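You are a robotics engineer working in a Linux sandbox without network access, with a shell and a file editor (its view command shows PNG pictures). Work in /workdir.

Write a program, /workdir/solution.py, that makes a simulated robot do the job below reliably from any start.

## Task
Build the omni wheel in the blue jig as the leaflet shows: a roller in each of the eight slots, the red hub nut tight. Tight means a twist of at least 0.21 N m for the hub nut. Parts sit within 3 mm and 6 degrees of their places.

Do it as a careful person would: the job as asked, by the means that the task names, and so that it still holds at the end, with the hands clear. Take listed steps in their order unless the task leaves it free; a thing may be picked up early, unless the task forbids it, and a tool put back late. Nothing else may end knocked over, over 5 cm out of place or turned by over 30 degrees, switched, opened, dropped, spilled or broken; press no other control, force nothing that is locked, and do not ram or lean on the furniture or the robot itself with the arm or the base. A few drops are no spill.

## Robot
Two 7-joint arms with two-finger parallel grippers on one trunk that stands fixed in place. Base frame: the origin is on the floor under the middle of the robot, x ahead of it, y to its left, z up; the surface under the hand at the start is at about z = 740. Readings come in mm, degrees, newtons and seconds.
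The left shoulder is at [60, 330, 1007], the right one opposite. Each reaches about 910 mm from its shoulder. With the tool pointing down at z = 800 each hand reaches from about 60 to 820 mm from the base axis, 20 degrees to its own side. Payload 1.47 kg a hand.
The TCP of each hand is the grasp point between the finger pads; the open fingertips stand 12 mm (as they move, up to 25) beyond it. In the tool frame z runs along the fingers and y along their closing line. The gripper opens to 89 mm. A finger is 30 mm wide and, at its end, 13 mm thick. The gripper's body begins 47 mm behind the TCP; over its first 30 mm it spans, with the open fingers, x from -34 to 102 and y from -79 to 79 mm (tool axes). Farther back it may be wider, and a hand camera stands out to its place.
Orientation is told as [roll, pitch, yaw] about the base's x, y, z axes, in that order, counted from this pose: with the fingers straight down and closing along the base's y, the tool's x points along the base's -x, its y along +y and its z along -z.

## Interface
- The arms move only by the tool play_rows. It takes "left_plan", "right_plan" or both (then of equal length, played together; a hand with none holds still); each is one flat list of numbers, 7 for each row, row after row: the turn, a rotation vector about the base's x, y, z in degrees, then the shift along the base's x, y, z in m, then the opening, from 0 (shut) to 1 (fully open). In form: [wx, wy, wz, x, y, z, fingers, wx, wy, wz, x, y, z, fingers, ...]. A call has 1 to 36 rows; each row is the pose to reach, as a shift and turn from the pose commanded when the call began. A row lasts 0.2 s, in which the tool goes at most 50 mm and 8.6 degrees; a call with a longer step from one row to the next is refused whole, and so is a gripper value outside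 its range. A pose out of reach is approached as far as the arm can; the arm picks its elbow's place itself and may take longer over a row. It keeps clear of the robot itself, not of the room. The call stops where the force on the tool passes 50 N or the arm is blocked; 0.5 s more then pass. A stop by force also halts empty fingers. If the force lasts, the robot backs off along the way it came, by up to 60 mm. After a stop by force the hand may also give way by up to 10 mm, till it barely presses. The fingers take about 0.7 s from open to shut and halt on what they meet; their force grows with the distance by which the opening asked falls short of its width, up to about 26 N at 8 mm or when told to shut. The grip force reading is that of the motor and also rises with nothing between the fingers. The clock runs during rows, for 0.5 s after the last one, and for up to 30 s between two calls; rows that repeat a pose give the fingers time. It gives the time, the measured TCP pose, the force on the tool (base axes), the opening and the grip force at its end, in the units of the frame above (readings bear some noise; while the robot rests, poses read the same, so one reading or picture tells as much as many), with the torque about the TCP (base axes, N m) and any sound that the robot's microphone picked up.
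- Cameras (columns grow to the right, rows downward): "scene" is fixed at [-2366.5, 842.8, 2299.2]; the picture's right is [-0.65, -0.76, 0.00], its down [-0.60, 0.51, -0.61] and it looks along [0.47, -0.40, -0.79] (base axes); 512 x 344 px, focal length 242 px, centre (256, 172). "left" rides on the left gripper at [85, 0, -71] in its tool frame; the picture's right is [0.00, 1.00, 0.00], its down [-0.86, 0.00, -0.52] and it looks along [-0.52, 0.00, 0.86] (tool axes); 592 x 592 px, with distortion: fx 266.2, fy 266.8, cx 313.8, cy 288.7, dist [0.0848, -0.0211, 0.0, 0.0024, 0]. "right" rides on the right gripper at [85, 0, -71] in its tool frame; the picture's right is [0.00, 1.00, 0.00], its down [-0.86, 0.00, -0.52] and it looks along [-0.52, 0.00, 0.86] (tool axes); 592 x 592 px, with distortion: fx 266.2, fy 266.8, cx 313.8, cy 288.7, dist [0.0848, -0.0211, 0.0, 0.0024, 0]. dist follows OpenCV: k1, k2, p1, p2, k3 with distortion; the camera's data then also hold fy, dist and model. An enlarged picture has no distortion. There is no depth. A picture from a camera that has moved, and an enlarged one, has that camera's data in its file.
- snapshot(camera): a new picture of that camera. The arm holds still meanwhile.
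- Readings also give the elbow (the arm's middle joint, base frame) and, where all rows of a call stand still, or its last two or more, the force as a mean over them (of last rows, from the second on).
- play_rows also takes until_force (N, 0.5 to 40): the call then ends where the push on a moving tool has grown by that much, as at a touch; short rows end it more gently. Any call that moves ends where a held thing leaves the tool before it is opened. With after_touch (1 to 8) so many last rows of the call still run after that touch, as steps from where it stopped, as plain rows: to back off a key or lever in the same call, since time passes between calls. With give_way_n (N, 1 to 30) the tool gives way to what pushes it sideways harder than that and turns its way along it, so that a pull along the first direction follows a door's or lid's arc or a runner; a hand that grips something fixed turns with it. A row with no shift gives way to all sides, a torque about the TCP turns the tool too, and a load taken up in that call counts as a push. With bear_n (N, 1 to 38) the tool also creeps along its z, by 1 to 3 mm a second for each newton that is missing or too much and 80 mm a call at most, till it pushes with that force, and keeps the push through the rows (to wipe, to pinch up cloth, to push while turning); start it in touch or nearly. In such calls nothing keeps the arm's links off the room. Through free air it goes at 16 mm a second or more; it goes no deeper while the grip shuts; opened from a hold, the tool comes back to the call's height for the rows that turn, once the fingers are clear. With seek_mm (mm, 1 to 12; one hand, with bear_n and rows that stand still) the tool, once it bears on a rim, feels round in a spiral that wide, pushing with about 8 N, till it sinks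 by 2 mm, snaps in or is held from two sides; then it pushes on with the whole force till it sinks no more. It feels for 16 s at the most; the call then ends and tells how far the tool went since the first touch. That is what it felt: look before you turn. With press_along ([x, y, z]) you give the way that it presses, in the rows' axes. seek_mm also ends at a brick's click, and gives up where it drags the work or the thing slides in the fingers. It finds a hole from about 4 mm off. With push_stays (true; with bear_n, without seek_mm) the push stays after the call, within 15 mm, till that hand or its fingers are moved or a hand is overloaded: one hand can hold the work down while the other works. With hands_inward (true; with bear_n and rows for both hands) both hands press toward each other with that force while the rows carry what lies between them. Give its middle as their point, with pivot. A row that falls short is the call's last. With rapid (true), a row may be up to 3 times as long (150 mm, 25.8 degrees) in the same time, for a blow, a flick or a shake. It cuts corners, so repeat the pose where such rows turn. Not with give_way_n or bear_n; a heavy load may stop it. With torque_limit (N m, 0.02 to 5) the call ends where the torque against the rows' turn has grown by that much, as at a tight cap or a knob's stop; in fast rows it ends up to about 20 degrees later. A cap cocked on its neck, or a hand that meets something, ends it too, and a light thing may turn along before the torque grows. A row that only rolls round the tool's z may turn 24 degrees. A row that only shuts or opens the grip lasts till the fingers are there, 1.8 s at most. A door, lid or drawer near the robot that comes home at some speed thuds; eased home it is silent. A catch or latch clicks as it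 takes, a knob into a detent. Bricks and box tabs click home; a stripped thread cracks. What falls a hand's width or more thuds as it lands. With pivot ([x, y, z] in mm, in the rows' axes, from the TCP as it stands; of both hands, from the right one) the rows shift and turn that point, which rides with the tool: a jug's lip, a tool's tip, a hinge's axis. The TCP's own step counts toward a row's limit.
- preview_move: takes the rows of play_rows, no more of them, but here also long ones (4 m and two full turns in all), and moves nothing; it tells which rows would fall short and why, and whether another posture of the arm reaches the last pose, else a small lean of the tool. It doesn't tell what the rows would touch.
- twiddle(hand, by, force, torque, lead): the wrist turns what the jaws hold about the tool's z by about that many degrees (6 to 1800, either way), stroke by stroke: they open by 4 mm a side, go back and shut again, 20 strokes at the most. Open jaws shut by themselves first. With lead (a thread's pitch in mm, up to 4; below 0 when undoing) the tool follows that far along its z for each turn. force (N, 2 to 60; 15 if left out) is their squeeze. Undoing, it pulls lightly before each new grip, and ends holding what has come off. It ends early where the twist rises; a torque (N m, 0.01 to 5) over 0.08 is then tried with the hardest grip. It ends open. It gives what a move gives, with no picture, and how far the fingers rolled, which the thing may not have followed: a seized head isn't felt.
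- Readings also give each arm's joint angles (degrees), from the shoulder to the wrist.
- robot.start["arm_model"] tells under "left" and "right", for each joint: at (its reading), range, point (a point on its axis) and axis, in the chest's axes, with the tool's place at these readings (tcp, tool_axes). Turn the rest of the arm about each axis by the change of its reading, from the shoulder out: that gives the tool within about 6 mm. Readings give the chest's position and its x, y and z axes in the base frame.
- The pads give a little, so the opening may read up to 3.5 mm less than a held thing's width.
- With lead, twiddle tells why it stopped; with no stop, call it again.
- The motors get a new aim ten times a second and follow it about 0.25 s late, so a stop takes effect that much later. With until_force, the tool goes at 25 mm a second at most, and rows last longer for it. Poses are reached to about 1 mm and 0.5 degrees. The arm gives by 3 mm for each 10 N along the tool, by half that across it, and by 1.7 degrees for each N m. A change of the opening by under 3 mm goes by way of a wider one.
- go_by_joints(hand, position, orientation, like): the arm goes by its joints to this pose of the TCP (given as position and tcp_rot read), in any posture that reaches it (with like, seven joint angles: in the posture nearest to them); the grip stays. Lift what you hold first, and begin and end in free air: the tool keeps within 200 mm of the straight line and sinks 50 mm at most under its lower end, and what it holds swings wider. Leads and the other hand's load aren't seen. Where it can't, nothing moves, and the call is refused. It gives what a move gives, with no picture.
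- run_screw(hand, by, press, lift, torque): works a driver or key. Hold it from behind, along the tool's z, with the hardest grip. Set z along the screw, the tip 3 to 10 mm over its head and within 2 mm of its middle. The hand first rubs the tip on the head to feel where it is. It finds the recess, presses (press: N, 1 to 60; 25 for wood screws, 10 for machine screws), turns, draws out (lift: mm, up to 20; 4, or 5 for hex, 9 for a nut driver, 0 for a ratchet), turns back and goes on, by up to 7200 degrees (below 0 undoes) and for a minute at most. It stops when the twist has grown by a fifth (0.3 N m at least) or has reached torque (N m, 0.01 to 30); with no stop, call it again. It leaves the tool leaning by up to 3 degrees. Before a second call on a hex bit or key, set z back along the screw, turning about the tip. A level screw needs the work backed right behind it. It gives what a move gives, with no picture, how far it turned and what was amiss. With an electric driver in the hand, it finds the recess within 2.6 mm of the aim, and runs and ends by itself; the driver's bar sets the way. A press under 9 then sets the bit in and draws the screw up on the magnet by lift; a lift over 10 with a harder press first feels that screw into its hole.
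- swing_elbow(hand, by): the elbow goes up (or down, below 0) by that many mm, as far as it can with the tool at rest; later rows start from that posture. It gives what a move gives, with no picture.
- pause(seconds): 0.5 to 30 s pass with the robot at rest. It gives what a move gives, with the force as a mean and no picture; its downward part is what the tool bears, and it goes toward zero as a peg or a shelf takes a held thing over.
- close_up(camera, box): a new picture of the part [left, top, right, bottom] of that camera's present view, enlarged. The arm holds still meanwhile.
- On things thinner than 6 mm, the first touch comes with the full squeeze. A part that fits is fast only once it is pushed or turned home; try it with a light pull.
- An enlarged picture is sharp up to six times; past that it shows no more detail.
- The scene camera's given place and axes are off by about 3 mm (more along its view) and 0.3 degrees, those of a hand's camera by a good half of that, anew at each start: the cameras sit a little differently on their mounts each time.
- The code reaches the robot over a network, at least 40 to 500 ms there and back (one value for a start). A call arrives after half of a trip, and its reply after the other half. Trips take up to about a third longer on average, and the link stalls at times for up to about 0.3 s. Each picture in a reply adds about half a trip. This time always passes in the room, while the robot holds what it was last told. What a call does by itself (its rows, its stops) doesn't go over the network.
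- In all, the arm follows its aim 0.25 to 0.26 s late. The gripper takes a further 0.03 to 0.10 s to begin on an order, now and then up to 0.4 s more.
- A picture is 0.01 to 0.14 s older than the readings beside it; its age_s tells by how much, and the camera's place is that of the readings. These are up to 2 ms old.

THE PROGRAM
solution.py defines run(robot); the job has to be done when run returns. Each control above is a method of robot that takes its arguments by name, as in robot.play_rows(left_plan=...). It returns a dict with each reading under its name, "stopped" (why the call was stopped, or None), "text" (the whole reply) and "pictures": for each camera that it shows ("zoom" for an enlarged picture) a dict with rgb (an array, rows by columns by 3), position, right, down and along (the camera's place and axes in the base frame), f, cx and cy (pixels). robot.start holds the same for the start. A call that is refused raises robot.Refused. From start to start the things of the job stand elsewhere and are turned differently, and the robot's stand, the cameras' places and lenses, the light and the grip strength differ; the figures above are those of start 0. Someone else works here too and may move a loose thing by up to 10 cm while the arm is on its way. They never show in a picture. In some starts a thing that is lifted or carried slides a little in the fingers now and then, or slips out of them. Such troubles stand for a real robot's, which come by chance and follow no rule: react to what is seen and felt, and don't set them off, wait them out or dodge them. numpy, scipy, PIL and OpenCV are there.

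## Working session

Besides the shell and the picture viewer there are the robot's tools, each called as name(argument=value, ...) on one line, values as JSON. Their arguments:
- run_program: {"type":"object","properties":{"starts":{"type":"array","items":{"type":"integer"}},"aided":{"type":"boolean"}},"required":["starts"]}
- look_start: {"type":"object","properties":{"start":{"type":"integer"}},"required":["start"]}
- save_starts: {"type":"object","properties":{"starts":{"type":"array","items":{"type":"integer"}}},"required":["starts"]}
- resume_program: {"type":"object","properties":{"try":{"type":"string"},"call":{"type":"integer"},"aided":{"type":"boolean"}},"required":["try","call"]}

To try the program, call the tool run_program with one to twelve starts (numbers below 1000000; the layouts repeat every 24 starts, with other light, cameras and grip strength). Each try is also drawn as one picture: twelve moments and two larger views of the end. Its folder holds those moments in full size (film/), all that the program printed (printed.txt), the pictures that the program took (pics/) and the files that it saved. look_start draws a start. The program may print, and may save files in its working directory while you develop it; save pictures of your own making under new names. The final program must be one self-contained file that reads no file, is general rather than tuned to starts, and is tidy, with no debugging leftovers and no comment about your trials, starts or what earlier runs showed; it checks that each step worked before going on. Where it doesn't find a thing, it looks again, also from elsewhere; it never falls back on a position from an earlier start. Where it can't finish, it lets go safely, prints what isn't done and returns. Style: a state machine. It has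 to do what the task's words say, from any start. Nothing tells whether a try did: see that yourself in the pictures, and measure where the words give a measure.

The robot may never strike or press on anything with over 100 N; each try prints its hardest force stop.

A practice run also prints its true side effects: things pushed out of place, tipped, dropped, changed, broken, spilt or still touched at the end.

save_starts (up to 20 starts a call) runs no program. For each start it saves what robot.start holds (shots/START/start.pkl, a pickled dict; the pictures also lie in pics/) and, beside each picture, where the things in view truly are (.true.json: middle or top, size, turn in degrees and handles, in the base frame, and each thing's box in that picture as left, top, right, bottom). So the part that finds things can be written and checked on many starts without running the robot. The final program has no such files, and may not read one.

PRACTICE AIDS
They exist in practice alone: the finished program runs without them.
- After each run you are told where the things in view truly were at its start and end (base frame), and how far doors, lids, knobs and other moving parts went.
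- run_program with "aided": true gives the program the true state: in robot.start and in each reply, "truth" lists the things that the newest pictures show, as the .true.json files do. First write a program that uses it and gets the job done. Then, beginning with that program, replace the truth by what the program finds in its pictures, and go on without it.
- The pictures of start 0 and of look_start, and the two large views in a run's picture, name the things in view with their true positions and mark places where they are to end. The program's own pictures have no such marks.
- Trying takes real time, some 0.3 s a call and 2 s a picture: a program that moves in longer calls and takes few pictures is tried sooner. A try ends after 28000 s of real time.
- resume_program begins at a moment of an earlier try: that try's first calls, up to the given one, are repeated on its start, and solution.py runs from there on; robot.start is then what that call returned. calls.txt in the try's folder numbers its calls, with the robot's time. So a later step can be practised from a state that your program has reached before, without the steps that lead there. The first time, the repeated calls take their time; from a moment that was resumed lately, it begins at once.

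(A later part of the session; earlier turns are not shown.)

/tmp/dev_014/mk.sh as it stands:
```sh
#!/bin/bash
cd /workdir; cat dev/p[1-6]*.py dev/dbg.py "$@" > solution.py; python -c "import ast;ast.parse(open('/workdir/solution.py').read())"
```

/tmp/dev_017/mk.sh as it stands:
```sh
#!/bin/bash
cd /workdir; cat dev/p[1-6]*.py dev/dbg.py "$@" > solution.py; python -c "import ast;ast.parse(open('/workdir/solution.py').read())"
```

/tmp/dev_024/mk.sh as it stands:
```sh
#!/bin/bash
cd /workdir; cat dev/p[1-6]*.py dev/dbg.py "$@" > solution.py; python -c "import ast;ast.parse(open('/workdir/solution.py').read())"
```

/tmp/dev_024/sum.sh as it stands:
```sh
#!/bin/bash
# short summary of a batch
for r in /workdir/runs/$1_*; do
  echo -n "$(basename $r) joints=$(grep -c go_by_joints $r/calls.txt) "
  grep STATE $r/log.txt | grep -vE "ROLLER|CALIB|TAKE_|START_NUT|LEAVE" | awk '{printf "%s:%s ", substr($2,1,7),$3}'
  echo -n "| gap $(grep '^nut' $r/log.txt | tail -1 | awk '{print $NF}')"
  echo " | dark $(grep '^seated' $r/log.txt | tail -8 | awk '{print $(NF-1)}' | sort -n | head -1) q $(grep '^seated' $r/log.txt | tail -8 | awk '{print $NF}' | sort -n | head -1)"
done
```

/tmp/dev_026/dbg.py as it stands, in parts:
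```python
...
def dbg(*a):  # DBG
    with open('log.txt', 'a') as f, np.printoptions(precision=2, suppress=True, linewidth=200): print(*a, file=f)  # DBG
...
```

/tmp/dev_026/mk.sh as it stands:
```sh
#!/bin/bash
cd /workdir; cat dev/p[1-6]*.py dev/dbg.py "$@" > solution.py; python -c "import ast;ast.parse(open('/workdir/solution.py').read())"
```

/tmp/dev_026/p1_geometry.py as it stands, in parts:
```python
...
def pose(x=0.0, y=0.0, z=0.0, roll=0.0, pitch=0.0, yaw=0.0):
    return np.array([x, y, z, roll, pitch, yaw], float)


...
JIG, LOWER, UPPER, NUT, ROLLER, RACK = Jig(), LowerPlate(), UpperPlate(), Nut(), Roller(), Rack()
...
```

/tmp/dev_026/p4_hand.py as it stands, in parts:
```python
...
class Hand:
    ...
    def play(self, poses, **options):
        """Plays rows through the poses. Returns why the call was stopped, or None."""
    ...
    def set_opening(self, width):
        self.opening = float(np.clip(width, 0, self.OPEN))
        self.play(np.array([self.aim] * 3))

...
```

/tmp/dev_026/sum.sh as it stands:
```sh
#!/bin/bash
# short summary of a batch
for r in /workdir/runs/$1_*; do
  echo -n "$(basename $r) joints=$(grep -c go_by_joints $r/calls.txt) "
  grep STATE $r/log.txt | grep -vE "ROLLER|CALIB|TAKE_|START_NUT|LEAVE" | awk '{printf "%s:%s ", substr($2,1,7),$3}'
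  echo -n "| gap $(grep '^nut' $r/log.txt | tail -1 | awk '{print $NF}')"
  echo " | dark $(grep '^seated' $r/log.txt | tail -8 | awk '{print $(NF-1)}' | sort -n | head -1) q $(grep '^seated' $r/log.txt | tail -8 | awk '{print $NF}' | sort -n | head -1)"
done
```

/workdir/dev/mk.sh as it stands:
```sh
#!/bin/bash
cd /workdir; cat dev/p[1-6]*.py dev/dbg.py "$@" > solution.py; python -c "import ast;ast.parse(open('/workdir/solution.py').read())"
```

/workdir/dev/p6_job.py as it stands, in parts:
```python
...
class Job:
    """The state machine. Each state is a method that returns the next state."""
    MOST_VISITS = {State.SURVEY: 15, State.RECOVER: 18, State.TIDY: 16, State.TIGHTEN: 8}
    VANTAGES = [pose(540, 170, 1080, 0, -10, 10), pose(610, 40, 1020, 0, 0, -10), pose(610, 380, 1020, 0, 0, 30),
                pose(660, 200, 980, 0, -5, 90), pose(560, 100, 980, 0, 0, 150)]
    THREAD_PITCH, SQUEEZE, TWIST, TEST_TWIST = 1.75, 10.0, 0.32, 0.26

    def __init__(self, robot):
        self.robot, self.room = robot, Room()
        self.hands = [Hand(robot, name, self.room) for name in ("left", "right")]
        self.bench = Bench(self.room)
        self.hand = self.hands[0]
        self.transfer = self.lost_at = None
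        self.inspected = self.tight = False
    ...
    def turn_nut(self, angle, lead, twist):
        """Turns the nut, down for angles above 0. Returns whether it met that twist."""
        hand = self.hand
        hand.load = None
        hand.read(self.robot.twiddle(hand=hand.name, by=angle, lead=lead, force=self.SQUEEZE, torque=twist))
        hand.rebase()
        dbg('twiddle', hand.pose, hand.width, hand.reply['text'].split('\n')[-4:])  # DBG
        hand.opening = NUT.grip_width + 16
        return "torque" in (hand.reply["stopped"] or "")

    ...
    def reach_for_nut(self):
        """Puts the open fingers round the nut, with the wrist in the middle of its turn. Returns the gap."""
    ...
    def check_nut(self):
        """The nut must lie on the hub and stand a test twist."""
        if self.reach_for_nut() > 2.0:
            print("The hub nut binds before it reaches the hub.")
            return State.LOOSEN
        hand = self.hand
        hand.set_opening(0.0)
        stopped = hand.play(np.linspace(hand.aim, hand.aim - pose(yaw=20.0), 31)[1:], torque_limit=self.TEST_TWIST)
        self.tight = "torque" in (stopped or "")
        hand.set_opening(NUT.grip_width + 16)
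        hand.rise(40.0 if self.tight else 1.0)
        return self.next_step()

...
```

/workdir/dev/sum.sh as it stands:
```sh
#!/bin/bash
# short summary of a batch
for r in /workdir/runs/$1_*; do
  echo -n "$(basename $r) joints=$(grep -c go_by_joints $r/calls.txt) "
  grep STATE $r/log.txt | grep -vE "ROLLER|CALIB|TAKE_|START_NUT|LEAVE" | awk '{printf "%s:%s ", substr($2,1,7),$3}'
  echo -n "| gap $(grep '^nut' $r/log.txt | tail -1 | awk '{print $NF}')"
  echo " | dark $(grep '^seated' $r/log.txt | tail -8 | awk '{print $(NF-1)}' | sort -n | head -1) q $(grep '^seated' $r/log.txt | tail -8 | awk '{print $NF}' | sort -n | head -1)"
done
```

```bash
cd /workdir; for r in runs/029_*; do echo "== $r"; grep -E "^twiddle|^probe|torque_limit|TROUBLE" $r/log.txt | sed -E "s/\['chest.*('fingers rolled)/\1/; s/err \[.*T \[/T [/; s/\[[^]]*\] 4[0-9.]* //" | cut -c1-200; done; dev/sum.sh 029
```

```text
== runs/029_start25
TROUBLE the right arm did not get through: stopped in row 16 (right hand): the held thing left the tool; the commanded pose is now the measured one
twiddle 'fingers rolled: 360.0', 'strokes: 3']
twiddle 'fingers rolled: 720.0', 'strokes: 5']
twiddle 'fingers rolled: 720.0', 'strokes: 6']
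twiddle 'fingers rolled: 720.0', 'strokes: 7']
probe 10.0
twiddle 'fingers rolled: 201.0', 'strokes: 5', 'stopped: it turns too hard, or the strokes slip, at about 0.30 N m']
probe 10.0
twiddle 'fingers rolled: 245.0', 'strokes: 5', 'stopped: it turns too hard, or the strokes slip, at about 0.31 N m']
probe 15.0
twiddle 'fingers rolled: 245.0', 'strokes: 4', 'stopped: it turns too hard, or the strokes slip, at about 0.31 N m']
  #271 962.2 r [ 680.2 -100.6  829.5    0.1   -0.1 -168.2] T [0.01, -0.02, 0.08] w 31.3 J [16, 45, 5, 73, -4, 60] {'torque_limit': 0.26} ['stopped in row 25 (right hand): the torque grew by the amount
== runs/029_start48
twiddle 'fingers rolled: 360.0', 'strokes: 4']
twiddle 'fingers rolled: 720.0', 'strokes: 6']
twiddle 'fingers rolled: 720.0', 'strokes: 6']
twiddle 'fingers rolled: 375.0', 'strokes: 5', 'stopped: the twist at the wrist rose to the torque asked for']
probe 10.0
twiddle 'fingers rolled: 28.0', 'strokes: 2', 'stopped: the twist at the wrist rose to the torque asked for']
probe 10.0
twiddle 'fingers rolled: 29.0', 'strokes: 2', 'stopped: the twist at the wrist rose to the torque asked for']
probe 15.0
twiddle 'fingers rolled: 29.0', 'strokes: 2', 'stopped: the twist at the wrist rose to the torque asked for']
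  #199 624.3 l [680.1  49.  830.6   0.   -0.1 132.7] T [-0.01, 0.04, 0.03] w 31.1 J [20, 51, 6, 63, -5, 65] {'torque_limit': 0.26} ['stopped in row 25 (left hand): the torque grew by the amount asked;
== runs/029_start51
twiddle 'fingers rolled: 360.0', 'strokes: 3']
twiddle 'fingers rolled: 720.0', 'strokes: 5']
twiddle 'fingers rolled: 720.0', 'strokes: 5']
twiddle 'fingers rolled: 662.0', 'strokes: 8']
probe 10.0
twiddle 'fingers rolled: 360.0', 'strokes: 4']
probe 10.0
twiddle 'fingers rolled: 360.0', 'strokes: 4']
probe 15.0
twiddle 'fingers rolled: 360.0', 'strokes: 4']
  #221 692.3 r [ 680.7 -150.1  830.5    0.2    0.  -195.8] T [0.02, 0.01, 0.02] w 31.3 J [13, 42, 3, 78, -2, 59] {'torque_limit': 0.26} ['stopped in row 3 (right hand): the torque grew by the amount a
== runs/029_start55
twiddle 'fingers rolled: 360.0', 'strokes: 3']
twiddle 'fingers rolled: 720.0', 'strokes: 5']
twiddle 'fingers rolled: 720.0', 'strokes: 5']
twiddle 'fingers rolled: 672.0', 'strokes: 7', 'stopped: the twist at the wrist rose to the torque asked for']
probe 10.0
twiddle 'fingers rolled: 273.0', 'strokes: 5', 'stopped: the twist at the wrist rose to the torque asked for']
probe 10.0
twiddle 'fingers rolled: 360.0', 'strokes: 4']
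probe 15.0
twiddle 'fingers rolled: 253.0', 'strokes: 4', 'stopped: the twist at the wrist rose to the torque asked for']
  #221 689.0 r [ 680.  -100.7  829.9    0.2    0.1 -165.4] T [-0.01, 0.03, 0.06] w 31.3 J [15, 46, 7, 72, -6, 61] {'torque_limit': 0.26} ['stopped in row 11 (right hand): the torque grew by the amount
== runs/029_start57
TROUBLE the right arm did not get through: stopped in row 12 (right hand): the held thing left the tool; the commanded pose is now the measured one
TROUBLE the left arm did not get through: stopped in row 5 (left hand): the held thing left the tool; the commanded pose is now the measured one
twiddle 'fingers rolled: 360.0', 'strokes: 4']
twiddle 'fingers rolled: 720.0', 'strokes: 5']
twiddle 'fingers rolled: 720.0', 'strokes: 5']
twiddle 'fingers rolled: 720.0', 'strokes: 6']
probe 10.0
twiddle 'fingers rolled: 360.0', 'strokes: 4']
probe 10.0
twiddle 'fingers rolled: 360.0', 'strokes: 4']
probe 15.0
twiddle 'fingers rolled: 360.0', 'strokes: 4']
  #262 830.3 l [680.5  49.5 829.7   0.1   0.  131.7] T [-0.01, -0.02, 0.04] w 31.0 J [22, 51, 3, 63, -3, 65] {'torque_limit': 0.26} ['stopped in row 3 (left hand): the torque grew by the amount asked;
029_start25 joints=4 SURVEY:0 SET_LOW:36 RECOVER:133 SURVEY:135 INSPECT:146 SEARCH:149 TIDY:160 INSPECT:203 SET_UPP:212 TIDY:219 TIGHTEN:246 CHECK_N:257 | gap 0.37 | dark 1 q 0.69
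029_start48 joints=2 SURVEY:0 SET_LOW:35 INSPECT:150 SET_UPP:159 TIGHTEN:177 CHECK_N:186 | gap 0.55 | dark 1 q 0.74
029_start51 joints=2 SURVEY:0 SET_LOW:34 INSPECT:154 SET_UPP:162 TIDY:169 TIGHTEN:196 CHECK_N:208 | gap 0.66 | dark 1 q 0.75
029_start55 joints=2 SURVEY:0 SET_LOW:36 INSPECT:152 SET_UPP:161 TIDY:168 TIGHTEN:196 CHECK_N:208 | gap 0.58 | dark 1 q 0.56
029_start57 joints=4 SURVEY:0 SET_LOW:35 RECOVER:132 SURVEY:134 INSPECT:142 SEARCH:145 TIDY:156 INSPECT:196 SET_UPP:205 RECOVER:218 SURVEY:220 INSPECT:225 TIGHTEN:239 CHECK_N:249 | gap 0.1 | dark 1 q 0.59
```

```bash
cd /workdir; python - <<'EOF'
import sys; sys.path.insert(0,'dev'); from ed import *
sub("THREAD_PITCH, SQUEEZE, TWIST, TEST_TWIST = 1.75, 10.0, 0.32, 0.26", "THREAD_PITCH, TWIST, TEST_TWIST = 1.75, 0.32, 0.26")
sub("force=self.SQUEEZE, ", "")
EOF
cat > /tmp/x_tw.py <<'EOF'

_check = Job.check_nut
def _more(self):
    if not getattr(self, 'probed', False):
        self.probed = True
        self.reach_for_nut()
        hand = self.hand
        def tq(tag):
            vals = []
            for _ in range(3):
                r = self.robot.pause(seconds=1.0)
                vals.append(r[hand.name + '_torque'][2])
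            dbg('TQ', tag, 'yaw', round(hand.pose[5], 2), 'w', hand.width, 'ff', r[hand.name + '_finger_force'], 'now', hand.reply[hand.name + '_torque'][2], vals)
        tq('open')
        hand.set_opening(0.0)
        tq('shut')
        for k in range(14):
            goal = hand.aim - pose(yaw=1.0 if k < 6 else 3.0)
            hand.play(np.array([goal] * 4))
            tq(k)
        hand.set_opening(NUT.grip_width + 16)
    return _check(self)
Job.check_nut = _more
EOF
dev/mk.sh /tmp/x_tw.py
```

```text
(no output)
```

run_program(starts=[57,51,25,48])

```text
start 57: the program ran to its end; ended at 855 s after 333 calls; force stops 0; side effects: none; picture: runs/030_start57/film.png
truly, at the start (base frame, mm): lower spoke plate middle [764.0, 253.0, 766.0], turned 4.0 degrees; upper spoke plate middle [560.0, 98.0, 748.0], turned -49.0 degrees; wheel roller middle [583.0, -134.0, 761.0], turned 16.0 degrees; wheel roller middle [595.0, -176.0, 761.0], turned 16.0 degrees; wheel roller middle [607.0, -219.0, 761.0], turned 16.0 degrees; wheel roller middle [619.0, -261.0, 761.0], turned 16.0 degrees; wheel roller middle [797.0, -86.0, 761.0], turned -30.0 degrees; wheel roller middle [775.0, -124.0, 761.0], turned -30.0 degrees; wheel roller middle [753.0, -162.0, 761.0], turned -30.0 degrees; wheel roller middle [731.0, -201.0, 761.0], turned -30.0 degrees; hub nut middle [706.0, 151.0, 746.0], turned -154.0 degrees; roller rack middle [601.0, -198.0, 751.0], turned -74.0 degrees
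truly, at the end (base frame, mm): lower spoke plate middle [680.0, 50.0, 789.0], turned -2.0 degrees; upper spoke plate middle [680.0, 50.0, 794.0], turned -47.0 degrees; wheel roller middle [678.0, 8.0, 783.0], turned -3.0 degrees; wheel roller middle [638.0, 51.0, 783.0], turned 87.0 degrees; wheel roller middle [651.0, 80.0, 783.0], turned 42.0 degrees; wheel roller middle [722.0, 48.0, 783.0], turned 88.0 degrees; wheel roller middle [709.0, 19.0, 783.0], turned -137.0 degrees; wheel roller middle [711.0, 78.0, 783.0], turned -47.0 degrees; wheel roller middle [650.0, 21.0, 783.0], turned -46.0 degrees; wheel roller middle [681.0, 91.0, 783.0], turned -2.0 degrees; hub nut middle [680.0, 50.0, 808.0], turned -145.0 degrees; orange ball middle [693.0, 402.0, 765.0], turned 179.0 degrees; ball dish middle [693.0, 402.0, 749.0], turned -86.0 degrees
SET_ROLLER: the right arm did not get through: stopped in row 8 (right hand): the held thing left the tool; the commanded pose is now the measured one
TIDY: the right arm did not get through: stopped in row 15 (right hand): the held thing left the tool; the commanded pose is now the measured one
The wheel is built and its nut is tight.

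start 51: the program ran to its end; ended at 807 s after 305 calls; force stops 0; side effects: none; picture: runs/030_start51/film.png
truly, at the start (base frame, mm): lower spoke plate middle [638.0, -67.0, 766.0], turned 85.0 degrees; upper spoke plate middle [802.0, -72.0, 748.0], turned -116.0 degrees; wheel roller middle [606.0, -271.0, 761.0], turned -16.0 degrees; wheel roller middle [594.0, -314.0, 761.0], turned -16.0 degrees; wheel roller middle [582.0, -356.0, 761.0], turned -16.0 degrees; wheel roller middle [569.0, -398.0, 761.0], turned -16.0 degrees; wheel roller middle [747.0, -355.0, 761.0], turned 3.0 degrees; wheel roller middle [749.0, -399.0, 761.0], turned 3.0 degrees; wheel roller middle [751.0, -443.0, 761.0], turned 3.0 degrees; wheel roller middle [753.0, -487.0, 761.0], turned 3.0 degrees; hub nut middle [700.0, 304.0, 746.0], turned 25.0 degrees; orange ball middle [699.0, 121.0, 765.0], turned 136.0 degrees; ball dish middle [699.0, 121.0, 749.0], turned -128.0 degrees; roller rack middle [588.0, -335.0, 751.0], turned -106.0 degrees
truly, at the end (base frame, mm): lower spoke plate middle [680.0, -150.0, 789.0], turned 88.0 degrees; upper spoke plate middle [680.0, -151.0, 794.0], turned -93.0 degrees; wheel roller middle [679.0, -192.0, 783.0], turned -2.0 degrees; wheel roller middle [682.0, -108.0, 783.0], turned -2.0 degrees; wheel roller middle [650.0, -179.0, 783.0], turned -47.0 degrees; wheel roller middle [652.0, -120.0, 783.0], turned 43.0 degrees; wheel roller middle [708.0, -181.0, 783.0], turned 43.0 degrees; wheel roller middle [638.0, -149.0, 783.0], turned -92.0 degrees; hub nut middle [680.0, -150.0, 808.0], turned -14.0 degrees; ball dish middle [770.0, 770.0, 749.0], turned -90.0 degrees; roller rack middle [589.0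, -335.0, 751.0], turned -107.0 degrees; roller rack middle [747.0, -421.0, 751.0], turned -86.0 degrees
TAKE_ROLLER: the roller is not where it was
The wheel is built and its nut is tight.

start 25: the program ran to its end; ended at 801 s after 275 calls; force stops 0; side effects: none; picture: runs/030_start25/film.png
truly, at the start (base frame, mm): lower spoke plate middle [592.0, 6.0, 766.0], turned -51.0 degrees; upper spoke plate middle [632.0, 226.0, 748.0], turned 103.0 degrees; wheel roller middle [586.0, -275.0, 761.0], turned -17.0 degrees; wheel roller middle [573.0, -317.0, 761.0], turned -17.0 degrees; wheel roller middle [560.0, -359.0, 761.0], turned -17.0 degrees; wheel roller middle [547.0, -401.0, 761.0], turned -17.0 degrees; wheel roller middle [709.0, -280.0, 761.0], turned -11.0 degrees; wheel roller middle [700.0, -323.0, 761.0], turned -11.0 degrees; wheel roller middle [692.0, -366.0, 761.0], turned -11.0 degrees; wheel roller middle [683.0, -410.0, 761.0], turned -11.0 degrees; hub nut middle [740.0, 43.0, 746.0], turned 1.0 degrees; roller rack middle [566.0, -339.0, 751.0], turned -107.0 degrees; roller rack middle [696.0, -345.0, 751.0], turned -101.0 degrees; leaflet middle [877.0, -119.0, 873.0], turned -89.0 degrees
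truly, at the end (base frame, mm): lower spoke plate middle [680.0, -100.0, 789.0], turned -92.0 degrees; upper spoke plate middle [680.0, -100.0, 794.0], turned 88.0 degrees; wheel roller middle [679.0, -142.0, 783.0], turned -2.0 degrees; wheel roller middle [710.0, -71.0, 783.0], turned -47.0 degrees; wheel roller middle [651.0, -70.0, 783.0], turned 43.0 degrees; wheel roller middle [638.0, -99.0, 783.0], turned -92.0 degrees; wheel roller middle [681.0, -58.0, 783.0], turned -2.0 degrees; wheel roller middle [650.0, -129.0, 783.0], turned -46.0 degrees; hub nut middle [680.0, -100.0, 808.0], turned 124.0 degrees; roller rack middle [566.0, -339.0, 751.0], turned -107.0 degrees
The wheel is built and its nut is tight.

start 48: the program ran to its end; ended at 853 s after 306 calls; force stops 0; side effects: none; picture: runs/030_start48/film.png
truly, at the start (base frame, mm): lower spoke plate middle [581.0, -4.0, 766.0], turned -58.0 degrees; upper spoke plate middle [581.0, 156.0, 748.0], turned 59.0 degrees; wheel roller middle [538.0, -123.0, 761.0], turned 7.0 degrees; wheel roller middle [544.0, -167.0, 761.0], turned 7.0 degrees; wheel roller middle [549.0, -211.0, 761.0], turned 7.0 degrees; wheel roller middle [555.0, -254.0, 761.0], turned 7.0 degrees; wheel roller middle [666.0, -126.0, 761.0], turned 13.0 degrees; wheel roller middle [676.0, -169.0, 761.0], turned 13.0 degrees; wheel roller middle [686.0, -212.0, 761.0], turned 13.0 degrees; wheel roller middle [696.0, -255.0, 761.0], turned 13.0 degrees; roller rack middle [546.0, -189.0, 751.0], turned -83.0 degrees; roller rack middle [681.0, -191.0, 751.0], turned -77.0 degrees
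truly, at the end (base frame, mm): lower spoke plate middle [680.0, 50.0, 789.0], turned -92.0 degrees; upper spoke plate middle [680.0, 50.0, 794.0], turned 43.0 degrees; wheel roller middle [649.0, 22.0, 783.0], turned -47.0 degrees; wheel roller middle [681.0, 92.0, 783.0], turned -3.0 degrees; wheel roller middle [638.0, 52.0, 783.0], turned 88.0 degrees; wheel roller middle [651.0, 80.0, 783.0], turned 43.0 degrees; wheel roller middle [711.0, 78.0, 783.0], turned -47.0 degrees; wheel roller middle [722.0, 48.0, 783.0], turned 88.0 degrees; hub nut middle [680.0, 50.0, 808.0], turned -119.0 degrees
SET_ROLLER: the right arm did not get through: stopped in row 8 (right hand): the held thing left the tool; the commanded pose is now the measured one
The wheel is built and its nut is tight.
```

```bash
cd /workdir; for r in runs/030_*; do echo "== $r"; awk '/^twiddle/{l=$0} /STATE CHECK_NUT/{print l; f=1} f' $r/log.txt | grep -E "^twiddle|^TQ|torque_limit|^nut" | sed -E "s/\['chest.*('fingers rolled)/\1/; s/err \[.*T \[/T [/" | cut -c1-170; done
```

```text
== runs/030_start25
twiddle [ 680.5 -100.4  830.2    0.2    0.1 -230.1] 46.9 'fingers rolled: 596.0', 'strokes: 8', 'stopped: it turns too hard, or the strokes slip, at about 0.31 N m']
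nut [ 680.77 -100.58  802.93    0.06    0.04    7.82] 0.95 gap 0.94
TQ open yaw -172.4 w 46.9 ff 0.0 now -0.01 [0.05, -0.02, -0.02]
TQ shut yaw -172.4 w 31.3 ff 22.8 now 0.0 [-0.01, -0.03, -0.01]
TQ 0 yaw -173.2 w 31.3 ff 22.6 now 0.01 [-0.01, -0.01, 0.01]
TQ 1 yaw -174.1 w 31.3 ff 23.1 now 0.05 [0.11, 0.06, 0.04]
TQ 2 yaw -174.9 w 31.3 ff 23.4 now 0.13 [0.11, 0.1, 0.07]
TQ 3 yaw -175.9 w 31.3 ff 22.7 now 0.12 [0.14, 0.12, 0.09]
TQ 4 yaw -177.0 w 31.3 ff 22.6 now 0.17 [0.13, 0.07, 0.08]
TQ 5 yaw -177.7 w 30.5 ff 23.2 now 0.16 [0.13, 0.11, 0.08]
TQ 6 yaw -180.8 w 31.4 ff 22.9 now 0.17 [0.1, 0.12, 0.13]
TQ 7 yaw -183.9 w 31.4 ff 22.9 now 0.24 [0.14, 0.12, 0.11]
TQ 8 yaw -187.0 w 31.7 ff 22.8 now 0.15 [0.13, 0.07, 0.1]
TQ 9 yaw -189.9 w 31.7 ff 22.5 now 0.07 [0.06, 0.04, 0.03]
TQ 10 yaw -193.1 w 31.7 ff 23.2 now 0.12 [0.09, 0.09, 0.07]
TQ 11 yaw -196.1 w 31.1 ff 22.7 now 0.09 [0.12, 0.09, 0.07]
TQ 12 yaw -199.3 w 31.1 ff 23.4 now 0.05 [0.02, 0.03, 0.05]
TQ 13 yaw -202.1 w 30.7 ff 22.3 now 0.09 [0.1, 0.07, 0.06]
nut [ 680.81 -100.36  802.9    -0.09   -0.16    4.19] 0.95 gap 0.91
  #272 791.1 r [ 681.  -100.2  831.    -0.     0.  -165.9] T [0.01, 0.03, 0.04] w 31.3 J [16, 46, 6, 72, -4, 61] {'torque_limit': 0.26} ['stopped in row 27 (right hand): 
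== runs/030_start48
twiddle [680.3  50.2 830.4   0.1  -0.4 162.5] 46.2 'fingers rolled: 375.0', 'strokes: 5', 'stopped: the twist at the wrist rose to the torque asked for']
nut [680.62  49.98 802.12   0.08   0.49   4.57] 0.95 gap 0.12
TQ open yaw 154.7 w 47.1 ff 0.1 now -0.02 [-0.02, 0.04, -0.01]
TQ shut yaw 154.8 w 31.6 ff 27.7 now 0.03 [-0.04, 0.0, 0.03]
TQ 0 yaw 153.8 w 31.6 ff 27.6 now 0.02 [0.01, 0.01, 0.0]
TQ 1 yaw 152.9 w 31.6 ff 28.1 now 0.06 [0.11, 0.09, 0.1]
TQ 2 yaw 151.9 w 31.6 ff 27.6 now 0.17 [0.13, 0.11, 0.14]
TQ 3 yaw 151.0 w 31.6 ff 27.9 now 0.16 [0.16, 0.13, 0.14]
TQ 4 yaw 149.7 w 31.6 ff 27.6 now 0.12 [0.08, 0.08, 0.09]
TQ 5 yaw 148.9 w 31.6 ff 27.5 now 0.13 [0.12, 0.15, 0.06]
TQ 6 yaw 145.9 w 31.1 ff 28.1 now 0.02 [0.05, 0.05, 0.05]
TQ 7 yaw 143.0 w 31.1 ff 28.0 now 0.12 [0.09, 0.09, 0.06]
TQ 8 yaw 140.0 w 31.1 ff 28.6 now 0.14 [0.1, 0.1, 0.11]
TQ 9 yaw 137.0 w 31.1 ff 28.4 now 0.23 [0.13, 0.17, 0.13]
TQ 10 yaw 133.9 w 31.3 ff 27.6 now 0.25 [0.19, 0.16, 0.15]
TQ 11 yaw 131.1 w 31.3 ff 27.5 now 0.18 [0.18, 0.11, 0.12]
TQ 12 yaw 127.9 w 31.3 ff 28.2 now 0.18 [0.16, 0.12, 0.12]
TQ 13 yaw 124.7 w 31.3 ff 27.6 now 0.12 [0.12, 0.12, 0.12]
nut [680.48  49.54 802.17   0.37   0.22   1.42] 0.95 gap 0.17
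  #303 843.5 l [680.4  49.6 830.2  -0.1  -0.1 131.3] T [0.01, 0.0, 0.09] w 31.5 J [20, 51, 6, 62, -5, 66] {'torque_limit': 0.26} ['stopped in row 23 (left hand): the torq
== runs/030_start51
twiddle [ 680.3 -151.3  829.4    0.4   -0.4 -296.5] 47.2 'fingers rolled: 446.0', 'strokes: 5', 'stopped: it turns too hard, or the strokes slip, at about 0.30 N m']
nut [ 679.81 -150.49  802.51    0.02   -0.12   19.78] 0.93 gap 0.14
TQ open yaw -160.2 w 47.2 ff 0.0 now 0.01 [0.03, -0.01, -0.01]
TQ shut yaw -160.2 w 31.2 ff 21.4 now 0.06 [-0.01, 0.07, 0.05]
TQ 0 yaw -160.9 w 31.2 ff 21.5 now 0.13 [0.13, 0.12, 0.1]
TQ 1 yaw -162.0 w 31.2 ff 22.0 now 0.2 [0.15, 0.14, 0.11]
TQ 2 yaw -162.8 w 31.2 ff 22.1 now 0.17 [0.14, 0.11, 0.1]
TQ 3 yaw -164.1 w 31.4 ff 21.9 now 0.18 [0.14, 0.12, 0.11]
TQ 4 yaw -164.9 w 31.4 ff 21.8 now 0.15 [0.14, 0.11, 0.13]
TQ 5 yaw -165.9 w 31.4 ff 21.9 now 0.18 [0.18, 0.15, 0.13]
TQ 6 yaw -169.1 w 31.4 ff 21.7 now 0.1 [0.12, 0.07, 0.09]
TQ 7 yaw -172.1 w 31.4 ff 22.3 now 0.13 [0.13, 0.13, 0.1]
TQ 8 yaw -175.1 w 31.4 ff 22.1 now 0.05 [0.05, 0.04, 0.07]
TQ 9 yaw -178.3 w 31.4 ff 22.4 now 0.13 [0.09, 0.1, 0.11]
TQ 10 yaw -180.9 w 30.9 ff 21.8 now 0.15 [0.11, 0.09, 0.15]
TQ 11 yaw -183.8 w 31.2 ff 22.6 now 0.19 [0.16, 0.18, 0.16]
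TQ 12 yaw -187.0 w 31.2 ff 22.3 now 0.17 [0.17, 0.16, 0.1]
TQ 13 yaw -190.0 w 31.6 ff 21.9 now 0.19 [0.16, 0.13, 0.07]
nut [ 680.26 -150.41  802.38    0.09    0.1    17.48] 0.97 gap 0.01
  #293 729.9 r [ 680.1 -150.2  830.2    0.     0.  -182.7] T [0.01, 0.02, 0.24] w 30.9 J [14, 42, 1, 79, -1, 58] {'torque_limit': 0.26} 
nut [ 680.31 -150.07  802.45   -0.02    0.07   17.04] 0.95 gap 0.08
twiddle [ 680.2 -150.2  828.2    0.1   -0.3 -162.3] 47.2 'fingers rolled: 720.0', 'strokes: 6']
twiddle [ 680.2 -150.2  828.2    0.1   -0.3 -162.3] 47.2 'fingers rolled: 720.0', 'strokes: 6']
nut [ 680.24 -150.34  802.37   -0.     -0.03   15.77] 0.95 gap 0.0
  #302 798.0 r [ 680.  -150.1  830.1    0.1   -0.2 -184.2] T [0.0, -0.02, 0.08] w 31.2 J [12, 42, 5, 78, -4, 59] {'torque_limit': 0.26} ['stopped in row 3 (right hand): t
== runs/030_start57
twiddle [680.1  50.2 830.2  -0.6  -0.4  40.6] 47.6 'fingers rolled: 431.0', 'strokes: 5', 'stopped: it turns too hard, or the strokes slip, at about 0.28 N m']
nut [679.86  49.27 802.53  -0.02  -0.1    9.24] 0.96 gap 0.57
TQ open yaw 159.2 w 47.6 ff 0.1 now 0.01 [-0.02, -0.01, -0.01]
TQ shut yaw 159.2 w 30.9 ff 20.8 now -0.03 [0.03, -0.01, 0.0]
TQ 0 yaw 158.3 w 30.9 ff 20.9 now -0.01 [0.05, 0.06, 0.03]
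TQ 1 yaw 157.6 w 30.9 ff 21.2 now 0.18 [0.12, 0.09, 0.11]
TQ 2 yaw 156.8 w 30.9 ff 20.9 now 0.21 [0.12, 0.08, 0.1]
TQ 3 yaw 155.6 w 30.9 ff 20.9 now 0.22 [0.15, 0.11, 0.09]
TQ 4 yaw 154.7 w 30.9 ff 20.6 now 0.18 [0.16, 0.14, 0.07]
TQ 5 yaw 153.8 w 31.5 ff 21.0 now 0.12 [0.11, 0.11, 0.11]
TQ 6 yaw 150.5 w 31.5 ff 21.3 now 0.11 [0.1, 0.13, 0.11]
TQ 7 yaw 147.5 w 31.5 ff 21.0 now 0.08 [0.09, 0.1, 0.12]
TQ 8 yaw 144.7 w 31.5 ff 21.0 now 0.1 [0.06, 0.06, 0.08]
TQ 9 yaw 141.6 w 31.0 ff 20.3 now 0.07 [0.02, 0.02, 0.07]
TQ 10 yaw 138.5 w 31.0 ff 20.3 now 0.1 [0.12, 0.12, 0.09]
TQ 11 yaw 135.7 w 31.0 ff 20.9 now 0.21 [0.15, 0.11, 0.12]
TQ 12 yaw 132.7 w 31.0 ff 20.1 now 0.11 [0.14, 0.15, 0.13]
TQ 13 yaw 129.5 w 31.7 ff 20.9 now 0.12 [0.11, 0.13, 0.11]
nut [680.59  49.69 802.26   0.32   0.11   4.99] 0.94 gap 0.31
  #330 846.0 l [680.5  49.4 829.8   0.    0.  134.8] T [-0.01, -0.02, 0.02] w 31.2 J [22, 51, 3, 63, -3, 65] {'torque_limit': 0.26} ['stopped in row 4 (left hand): the to
```

```bash
cd /workdir; python - <<'EOF'
import sys; sys.path.insert(0,'dev'); from ed import *
sub('''        stopped = hand.play(np.linspace(hand.aim, hand.aim - pose(yaw=20.0), 31)[1:], torque_limit=self.TEST_TWIST)
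''','''        past_a_lobe = hand.aim - pose(yaw=1.4 * NUT.period)
        stopped = hand.play(np.linspace(hand.aim, past_a_lobe, 36)[1:], torque_limit=self.TEST_TWIST)
''')
EOF
dev/mk.sh; cat dev/p2_vision.py dev/p3_find.py
```

```text
# ---------------------------------------------------------------- measuring in pictures

class View:
    """A picture with its camera's place, corrected by the error of the camera's mount.

    Blockers are the things that stand in the camera's way; white is the colour it gives the table.
    """

    def __init__(self, picture, eye, axes, mount, blockers, white):
        self.rgb, self.white = np.asarray(picture["rgb"], np.float32), white
        u, _, vt = np.linalg.svd(axes)
        self.given_axes, self.given_eye = u @ vt, eye
        self.focal = np.array([picture["f"], picture.get("fy", picture["f"])])
        self.centre = np.array([picture["cx"], picture["cy"]]) - 0.5
        self.distortion = picture.get("dist")
        self.blockers = list(blockers)
        self.set_mount(mount)

    def set_mount(self, mount):
        self.eye = self.given_eye + self.given_axes @ mount[:3]
        self.axes = self.given_axes @ axes_of(mount)

    def project(self, points):
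        local = (np.asarray(points, float) - self.eye) @ self.axes
        depth = np.maximum(local[..., 2], 1e-3)
        x, y = np.clip(local[..., 0] / depth, -9, 9), np.clip(local[..., 1] / depth, -9, 9)
        if self.distortion is not None:
            k1, k2, p1, p2, k3 = self.distortion
            r2 = np.minimum(x * x + y * y, 3.0)
            gain = 1 + r2 * (k1 + r2 * (k2 + r2 * k3))
            x, y = (x * gain + 2 * p1 * x * y + p2 * (r2 + 2 * x * x),
                    y * gain + p1 * (r2 + 2 * y * y) + 2 * p2 * x * y)
        return np.stack([x, y], -1) * self.focal + self.centre

    def pixels_per_mm(self, point):
        return self.focal[0] / max((point[:3] - self.eye) @ self.axes[:, 2], 1.0)

    def in_frame(self, pixels, margin=3):
        size = np.array(self.rgb.shape[1::-1])
        return np.all((pixels > margin) & (pixels < size - 1 - margin), axis=-1)

    def sees(self, points, blockers=()):
        """Which points are in the picture with no body between them and the camera."""
        offsets = self.eye - points
        lengths = np.linalg.norm(offsets, axis=1)[:, None]
        steps = np.c_[np.tile(np.arange(0.7, 45, 0.7), (len(points), 1)),
                      np.maximum(lengths - np.arange(40, 150, 2.0), 0.7)]
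        samples = points[:, None] + steps[..., None] * (offsets / lengths)[:, None]
        free = self.in_frame(self.project(points))
        for shape, p in self.blockers + list(blockers):
            free[free] = ~shape.contains(to_local(p, samples[free])).any(axis=1)
        return free

    def colours(self, points):
        return sample(self.rgb, self.project(points))


def sample(image, pixels):
    grid = np.asarray(pixels, np.float32)
    rows = grid.reshape(-1, grid.shape[-2], 2)
    values = cv2.remap(image, rows[..., 0], rows[..., 1], cv2.INTER_LINEAR, borderMode=cv2.BORDER_REPLICATE)
    return values.reshape(grid.shape[:-1] + image.shape[2:])


def visible_edges(view, shape, p, blockers=()):
    edges = shape.edges(to_local(p, view.eye))
    return edges[view.sees(to_base(p, edges[:, :3]), [(shape, p)] + list(blockers))]


def edge_pixels(view, edges, p):
    """Where edge samples fall in the picture, and the directions across them there."""
    pixels = view.project(to_base(p, edges[:, :3]))
    along = unit(view.project(to_base(p, edges[:, :3] + 0.2 * edges[:, 3:])) - pixels)
    return pixels, along[:, ::-1] * [1, -1]


def trace_edges(view, edges, p, reach):
    """Finds the strongest colour step near each edge sample; reach is in mm."""
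    pixels, across = edge_pixels(view, edges, p)
    reach = max(1.5, reach * view.pixels_per_mm(p))
    steps = np.arange(-np.ceil(reach) - 2, np.ceil(reach) + 2.1, 0.5)
    grid = pixels[:, None] + steps[None, :, None] * across[:, None]
    along = (across[:, ::-1] * [-1, 1])[:, None]
    profile = np.mean([sample(view.rgb, grid + k * along) for k in (-1.5, 0, 1.5)], axis=0)
    slope = np.linalg.norm(gaussian_filter1d(profile, 1.6, axis=1, order=1), axis=2)
    slope /= gaussian_filter1d(profile.mean(axis=2), 3.0, axis=1) + 25
    peaks = (slope >= np.roll(slope, 1, 1)) & (slope >= np.roll(slope, -1, 1)) & (np.abs(steps) <= reach)
    merit = peaks * np.sqrt(slope) * np.exp(-(steps / reach) ** 2)
    rows, best = np.arange(len(edges)), np.clip(merit.argmax(axis=1), 1, len(steps) - 2)
    before, peak, after = (slope[rows, best + k] for k in (-1, 0, 1))
    shift = steps[best] + 0.25 * np.clip((before - after) / np.minimum(before - 2 * peak + after, -1e-9), -1, 1)
    weight = np.clip(peak / 0.02 - 0.4, 0, 1) * (merit.max(axis=1) > 0)
    return pixels + shift[:, None] * across, across, weight


def edge_misses(view, edges, p, traced):
    """The distances, in mm, of edge samples from the colour steps traced for them."""
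    pixels, across, _ = traced
    gaps = view.project(to_base(p, edges[:, :3])) - pixels
    return np.sum(gaps * across, axis=1) / view.pixels_per_mm(p)


def solve(misses, weights, values, prior, spread, scale):
    """Robust least squares: small misses, with the values held near the prior by its spread."""
    spread = np.maximum(spread, 1e-4)
    for _ in range(4):
        miss = misses(values)
        slopes = np.array([(misses(values + 0.01 * e) - miss) / 0.01 for e in np.eye(len(values))]).T
        weight = weights / (1 + (miss / scale) ** 2) / 0.4 ** 2
        values = values - np.linalg.solve((slopes.T * weight) @ slopes + np.diag(spread ** -2.0),
                                          (slopes.T * weight) @ miss + (values - prior) / spread ** 2)
    return values


def fit(view, shape, guess, spread, blockers=(), reaches=(1.6, 1.0, 0.6)):
    """Fits a shape's edges to the picture. Returns its pose and the share of edges that match.

    The spread tells how far the guess may be off: along the base's axes and round the shape's own.
    """
    def changed(change):
        return pose_of(guess[:3] + change[:3], axes_of(guess) @ axes_of(change))

    change, spread = np.zeros(6), np.multiply(spread, [1, 1, 1, 1, shape is not ROLLER, 1])
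    for reach in reaches:
        edges = visible_edges(view, shape, changed(change), blockers)
        if len(edges) < 12:
            return changed(change), 0.0
        traced = trace_edges(view, edges, changed(change), reach)
        change = solve(lambda c: edge_misses(view, edges, changed(c), traced), traced[2],
                       change, 0.0, spread, reach / 3)
    found = changed(change)
    near = np.abs(edge_misses(view, edges, found, traced)) < max(0.25, 0.6 / view.pixels_per_mm(found))
    return found, float(np.mean(near * traced[2]))


def search(view, shape, guesses, shifts, blockers=(), blur=0.5):
    """The pose, among all guesses moved by all shifts, with the best edges."""
    sigma = max(0.7, blur * view.pixels_per_mm(guesses[0]))
    smooth = cv2.GaussianBlur(view.rgb, (0, 0), sigma)
    smooth = np.log(smooth + 25)
    gx, gy = np.gradient(smooth, axis=1), np.gradient(smooth, axis=0)
    tensor = np.dstack([(gx * gx).sum(2), (gx * gy).sum(2), (gy * gy).sum(2)]) * np.float32(sigma ** 2)
    best, best_score = guesses[0], -1.0
    for p in guesses:
        edges = visible_edges(view, shape, p, blockers)
        if len(edges) < 12:
            continue
        edges = edges[::1 + len(edges) // 250]
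        nx, ny = edge_pixels(view, edges, p)[1].T
        found = sample(tensor, view.project(to_base(p, edges[:, :3])[None] + shifts[:, None]))
        across = found[..., 0] * nx * nx + 2 * found[..., 1] * nx * ny + found[..., 2] * ny * ny
        strength = np.sqrt(np.maximum(2 * across - found[..., 0] - found[..., 2], 0))
        scores = np.mean(strength / (strength + 0.12), axis=1)
        if scores.max() > best_score:
            best, best_score = p + pose(*shifts[scores.argmax()]), scores.max()
    return best


def grid_of(reach, step, first=(1, 0, 0), second=(0, 1, 0)):
    """Shifts that cover a square in the plane of two directions."""
    t = np.arange(-round(reach / step), round(reach / step) + 1) * step
    return (t[:, None, None] * np.array(first, float) + t[None, :, None] * np.array(second, float)).reshape(-1, 3)


def edge_field(view, points, step):
    """The edges seen on a grid of points, as vectors whose angle is twice that of the edge's normal."""
    pixels = view.project(points)
    smooth = cv2.GaussianBlur(view.rgb, (0, 0), max(0.5, 0.5 * step * view.pixels_per_mm(points.mean(axis=(0, 1)))))
    ga, gb = np.gradient(cv2.GaussianBlur(np.log(sample(smooth, pixels) + 25), (0, 0), 0.8), axis=(0, 1))
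    field = np.dstack([(ga * ga - gb * gb).sum(2), 2 * (ga * gb).sum(2)]) * view.in_frame(pixels)[..., None]
    size = np.sqrt(np.linalg.norm(field, axis=2, keepdims=True)) + 1e-6
    return np.float32(field / size / (size + 0.05))


def edge_template(eye, shape, p, centre, across, step):
    """The edges of a thing, drawn like an edge field on a plane through a centre."""
    edges = shape.edges(to_local(p, eye))
    rays = unit(to_local(p, eye) - edges[:, :3])
    edges = edges[~shape.contains(edges[:, None, :3] + np.arange(1.0, 45, 1.5)[:, None] * rays[:, None]).any(axis=1)]
    rays = to_base(p, [edges[:, :3], edges[:, :3] + edges[:, 3:]]) - eye
    spots, ahead = rays @ across.T * ((centre - eye) @ (centre - eye) / (rays @ (centre - eye)))[..., None] / step
    a, b = unit(ahead - spots).T
    half = int(1.3 * shape.radius / step)
    template = np.zeros((2 * half + 1, 2 * half + 1, 2), np.float32)
    cells = np.clip(np.rint(spots).astype(int) + half, 0, 2 * half)
    np.add.at(template, tuple(cells.T), np.c_[b * b - a * a, -2 * a * b])
    return template / len(edges)


def locate(view, shape, place, reach):
    """Looks near a sight line for a part that may lie in any way. Yields poses, the likeliest first."""
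    step = 0.3 + shape.radius / 40
    sight = unit(place[:3] - view.eye)
    across = tipped_to(-sight)[:, :2].T
    near, far = (TABLE + np.array([85.0, 4.0]) - view.eye[2]) / sight[2]
    count = 2 + int(np.log(far / near) * shape.radius / step / 1.3)
    centres = view.eye + np.geomspace(near, far, count)[:, None] * sight
    shifts = grid_of(reach + 1.3 * shape.radius, step, *across)
    shifts = shifts.reshape(2 * [int(np.sqrt(len(shifts)))] + [3])
    fields = [edge_field(view, centre + shifts, step) for centre in centres]
    middle, found = np.array([0, 0, 0.75 * shape.top]), []
    for axes in shape.attitudes():
        p = pose_of(centres[-2] - axes @ middle, axes)
        template = edge_template(view.eye, shape, p, centres[-2], across, step)
        for centre, field in zip(centres, fields):
            _, score, _, (column, row) = cv2.minMaxLoc(cv2.matchTemplate(field, template, cv2.TM_CCORR))
            found.append((score, centre + shifts[row + len(template) // 2, column + len(template) // 2], axes))
    for _, spot, axes in sorted(found, key=lambda f: -f[0])[:400]:
        axes = Rotation.from_rotvec(np.cross(sight, unit(spot - view.eye))).as_matrix() @ axes
        yield pose_of(spot - axes @ middle, axes)


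def fit_mount(sightings, shape, guess, spread):
    """Fits a thing's pose and the error of the camera's mount to its poses as seen in several views."""
    data = []
    for view, p in sightings:
        edges = visible_edges(view, shape, p)
        data.append((view, edges, trace_edges(view, edges, p, 0.6)))

    def misses(values):
        for seen, _, _ in data:
            seen.set_mount(values[6:])
        return np.concatenate([edge_misses(seen, e, values[:6], traced) for seen, e, traced in data])

    weights = np.concatenate([traced[2] for _, _, traced in data])
    values = prior = np.r_[guess, np.zeros(6)]
    for scale in (5.0, 1.0, 0.3):
        values = solve(misses, weights, values, prior, np.r_[spread, 2.0, 2.0, 3.0, 0.25, 0.25, 0.25], scale)
    return values[:6], values[6:], float(np.mean(weights * (np.abs(misses(values)) < 0.4)))

# ---------------------------------------------------------------- finding things on the bench

class BenchMap:
    """A picture redrawn as seen from above, at a height over the table; rows run along x."""
    STEP = 2.0
    X, Y = np.arange(470.0, 1010.0, STEP), np.arange(-720.0, 720.0, STEP)
    GRID = np.stack(np.meshgrid(X, Y, [0.0], indexing="ij"), -1)[:, :, 0]

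    def __init__(self, view, height):
        self.view, self.z = view, TABLE + height
        self.points = self.GRID + [0, 0, self.z]
        coarse = self.points[2::5, 2::5]
        seen = view.sees(coarse.reshape(-1, 3)).reshape(coarse.shape[:2]).astype(np.uint8)
        self.valid = cv2.resize(cv2.erode(seen, np.ones((2, 2))), self.points.shape[1::-1],
                                interpolation=cv2.INTER_NEAREST) > 0
        self.rgb = view.colours(self.points) + 4
        bench = self.rgb[self.valid & (self.points[..., 0] > 500) & (self.points[..., 0] < 860)]
        if len(bench) < 50:
            bench = self.rgb.reshape(-1, 3)
        brightness = bench.sum(axis=1)
        self.white = np.median(bench[brightness >= np.median(brightness)], axis=0)
        self.warm, _, self.light = tints(self.rgb, self.white)

    @classmethod
    def cells(cls, points):
        """The rows and columns under points."""
        steps = np.rint((np.asarray(points)[..., :2] - [cls.X[0], cls.Y[0]]) / cls.STEP).astype(int)
        return np.clip(steps[..., 0], 0, len(cls.X) - 1), np.clip(steps[..., 1], 0, len(cls.Y) - 1)

    @classmethod
    def window(cls, centre, half):
        """The rows and columns round a place."""
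        (top, bottom), (left, right) = cls.cells([centre[:2] - half, centre[:2] + half])
        return slice(top, bottom + 1), slice(left, right + 1)

    def place(self, row, column, height):
        """Where the sight line through a cell is at a height over the table."""
        sight = np.array([self.X[0] + row * self.STEP, self.Y[0] + column * self.STEP, self.z]) - self.view.eye
        return self.view.eye + sight * (TABLE + height - self.view.eye[2]) / sight[2]

    def on_table(self, row, column, height, yaw=0.0):
        return pose(*self.place(row, column, height)[:2], TABLE, yaw=yaw)

    def kernel_grid(self, half):
        t = np.arange(-int(half / self.STEP), int(half / self.STEP) + 1) * self.STEP
        return np.meshgrid(t, t, indexing="ij")

    def peaks(self, score, least, spacing):
        """The cells with the highest scores, best first and well apart."""
        score = np.where(self.valid, score, 0).astype(np.float32)
        found = []
        while score.max() > least and len(found) < 30:
            row, column = np.unravel_index(score.argmax(), score.shape)
            found.append((row, column))
            cv2.circle(score, (int(column), int(row)), int(spacing / self.STEP), 0, -1)
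        return found

    def blobs(self, mask, smallest, largest):
        mask = cv2.morphologyEx((mask & self.valid).astype(np.uint8), cv2.MORPH_CLOSE, np.ones((3, 3)))
        _, _, stats, centres = cv2.connectedComponentsWithStats(mask)
        return [centre[::-1] for area, centre in zip(stats[1:, 4] * self.STEP ** 2, centres[1:])
                if smallest < area < largest]

    def jigs(self):
        return [self.on_table(*cell, 24.0) for cell in self.blobs(self.warm < -0.5, 900, 4200)]

    def nuts(self):
        return [self.on_table(*cell, NUT_TOP / 2) for cell in self.blobs(is_red(self.rgb, self.white), 150, 1700)]

    def plates(self, shape):
        """Tan discs with something else around them."""
        radius = np.hypot(*self.kernel_grid(64))
        inside, around = radius < PLATE_R - 3, (radius > PLATE_R + 5) & (radius < PLATE_R + 14)
        tan = (np.clip((self.warm - 0.12) / 0.15, 0, 1) * self.valid).astype(np.float32)
        score = cv2.filter2D(tan, -1, inside / inside.sum() - around / around.sum())
        return [self.on_table(*cell, shape.top - 4) for cell in self.peaks(score, 0.42, 70)]

    def racks(self):
        x, y = self.kernel_grid(112)
        wood = np.where(self.valid, np.clip((self.warm - 0.25) / 0.25, 0, 1), 0.4).astype(np.float32)
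        yaws, scores = np.arange(-180.0, 0.0, 3.0), []
        for yaw in yaws:
            c, s, _ = heading(yaw)
            along, across = np.abs(c * x + s * y), np.abs(c * y - s * x)
            inside = (along < RACK_HALF) & (across < RACK_SIDE)
            around = (along < RACK_HALF + 14) & (across < RACK_SIDE + 12) & ~inside
            scores.append(cv2.filter2D(wood, -1, inside / inside.sum() - around / around.sum()))
        best = np.argmax(scores, axis=0)
        return [self.on_table(*cell, 8.0, yaws[best[cell]]) for cell in self.peaks(np.max(scores, axis=0), 0.42, 60)]

    def rollers(self):
        """Small dark patches without colour, as of a tyre."""
        dark = (self.light < 0.5) & (np.abs(self.warm) < 0.3) & self.valid
        _, patches, stats, _ = cv2.connectedComponentsWithStats(dark.astype(np.uint8))
        dark &= (stats[:, 4] * self.STEP ** 2 < 1200)[patches]
        disc = np.hypot(*self.kernel_grid(16)) < 16
        score = cv2.filter2D(np.float32(dark), -1, disc / disc.sum())
        return [self.on_table(*cell, 12.0) for cell in self.peaks(score, 0.05, 28)]

    def candidates(self, shape):
        finders = {JIG: self.jigs, NUT: self.nuts, RACK: self.racks, ROLLER: self.rollers}
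        return finders[shape]() if shape in finders else self.plates(shape)

    def thin_lines(self):
        """How much each cell looks like part of a dark line along y between pale grounds."""
        sides = np.minimum(np.roll(self.light, 3, 0), np.roll(self.light, -3, 0))
        pale = (np.abs(np.roll(self.warm, 3, 0)) < 0.25) & (np.abs(np.roll(self.warm, -3, 0)) < 0.4)
        return np.clip((sides / self.light - 1.03) / 0.12, 0, 1) * (pale & (sides > 0.45) & self.valid)

    def bare(self):
        """Which cells show nothing but the table."""
        steep = cv2.morphologyEx(self.light, cv2.MORPH_GRADIENT, np.ones((3, 3))) > 0.16 * self.light
        return self.valid & (np.abs(self.warm) < 0.2) & (self.light > 0.4) & ~steep


def tints(rgb, white):
    """Warmth, redness and lightness of colours, measured against the table's white."""
    red, green, blue = np.moveaxis(np.log(rgb / white), -1, 0)
    return red - blue, red - green, rgb.sum(axis=-1) / white.sum()


def is_red(rgb, white):
    """Where a picture is overexposed, red turns pale."""
    warm, red, _ = tints(rgb, white)
    return (red > np.where(rgb[..., 0] > 245, 0.22, 0.6)) & (warm < 1.45 * red + 0.05)


def red_only(view):
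    """The same view with all that is not red painted out."""
    view = copy.copy(view)
    smooth = cv2.GaussianBlur(view.rgb, (0, 0), 1.0) + 2
    view.rgb = np.where(is_red(smooth, view.white)[..., None], view.rgb, np.float32(160))
    return view


def find_leaflet(maps):
    """The pose of the leaflet's front foot, with x pointing into the card; None if unseen."""
    step, xs, ys = BenchMap.STEP, BenchMap.X, BenchMap.Y
    lines = maximum_filter1d(np.max([m.thin_lines() for m in maps], axis=0), 2, axis=0).astype(np.float32)
    found = []
    for yaw in np.arange(-35.0, 35.1, 0.5):
        slope = -np.tan(np.radians(yaw))
        rows, columns = np.meshgrid(np.arange(-150, len(xs) + 150), np.arange(len(ys)), indexing="ij")
        sheared = cv2.remap(lines, columns.astype(np.float32), (rows + slope * ys / step).astype(np.float32),
                            cv2.INTER_LINEAR)
        score = uniform_filter1d(sheared, int(2 * LEAFLET_HALF * heading(yaw)[0] / step), axis=1, mode="constant")
        for row in np.nonzero(score.max(axis=1) > 0.35)[0]:
            y = ys[score[row] >= score[row].max() - 0.01].mean()
            found.append((score[row].max(), xs[0] + rows[row, 0] * step + slope * y, y, yaw))
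    found = [f for f in found if f[1] > 720]
    if not found:
        return None
    best = max(found)
    _, x, y, yaw = min((f for f in found if f[0] > 0.8 * best[0] and abs(f[3] - best[3]) < 1), key=lambda f: f[1])
    return pose(x, y, TABLE, yaw=yaw)


def tyre_darkness(view, roller, blockers):
    """The share of a roller's visible tread that is as dark and grey as rubber."""
    t = np.radians(np.arange(0, 360, 8.0))
    out = np.c_[np.cos(t), np.zeros(len(t)), np.sin(t)]
    sight = unit(to_local(roller, view.eye))
    normals = unit(out + sight * [0, 1, 0])
    tread = to_base(roller, (TYRE_RING * out + TYRE_TUBE * normals)[normals @ sight > 0.25])
    tread = tread[view.sees(tread, blockers)] if len(tread) else tread
    if len(tread) < 3:
        return 0.0
    warm, _, light = tints(view.colours(tread) + 4, view.white)
    return float(np.mean((np.abs(warm) < 0.3) & (light < 0.62)))
```

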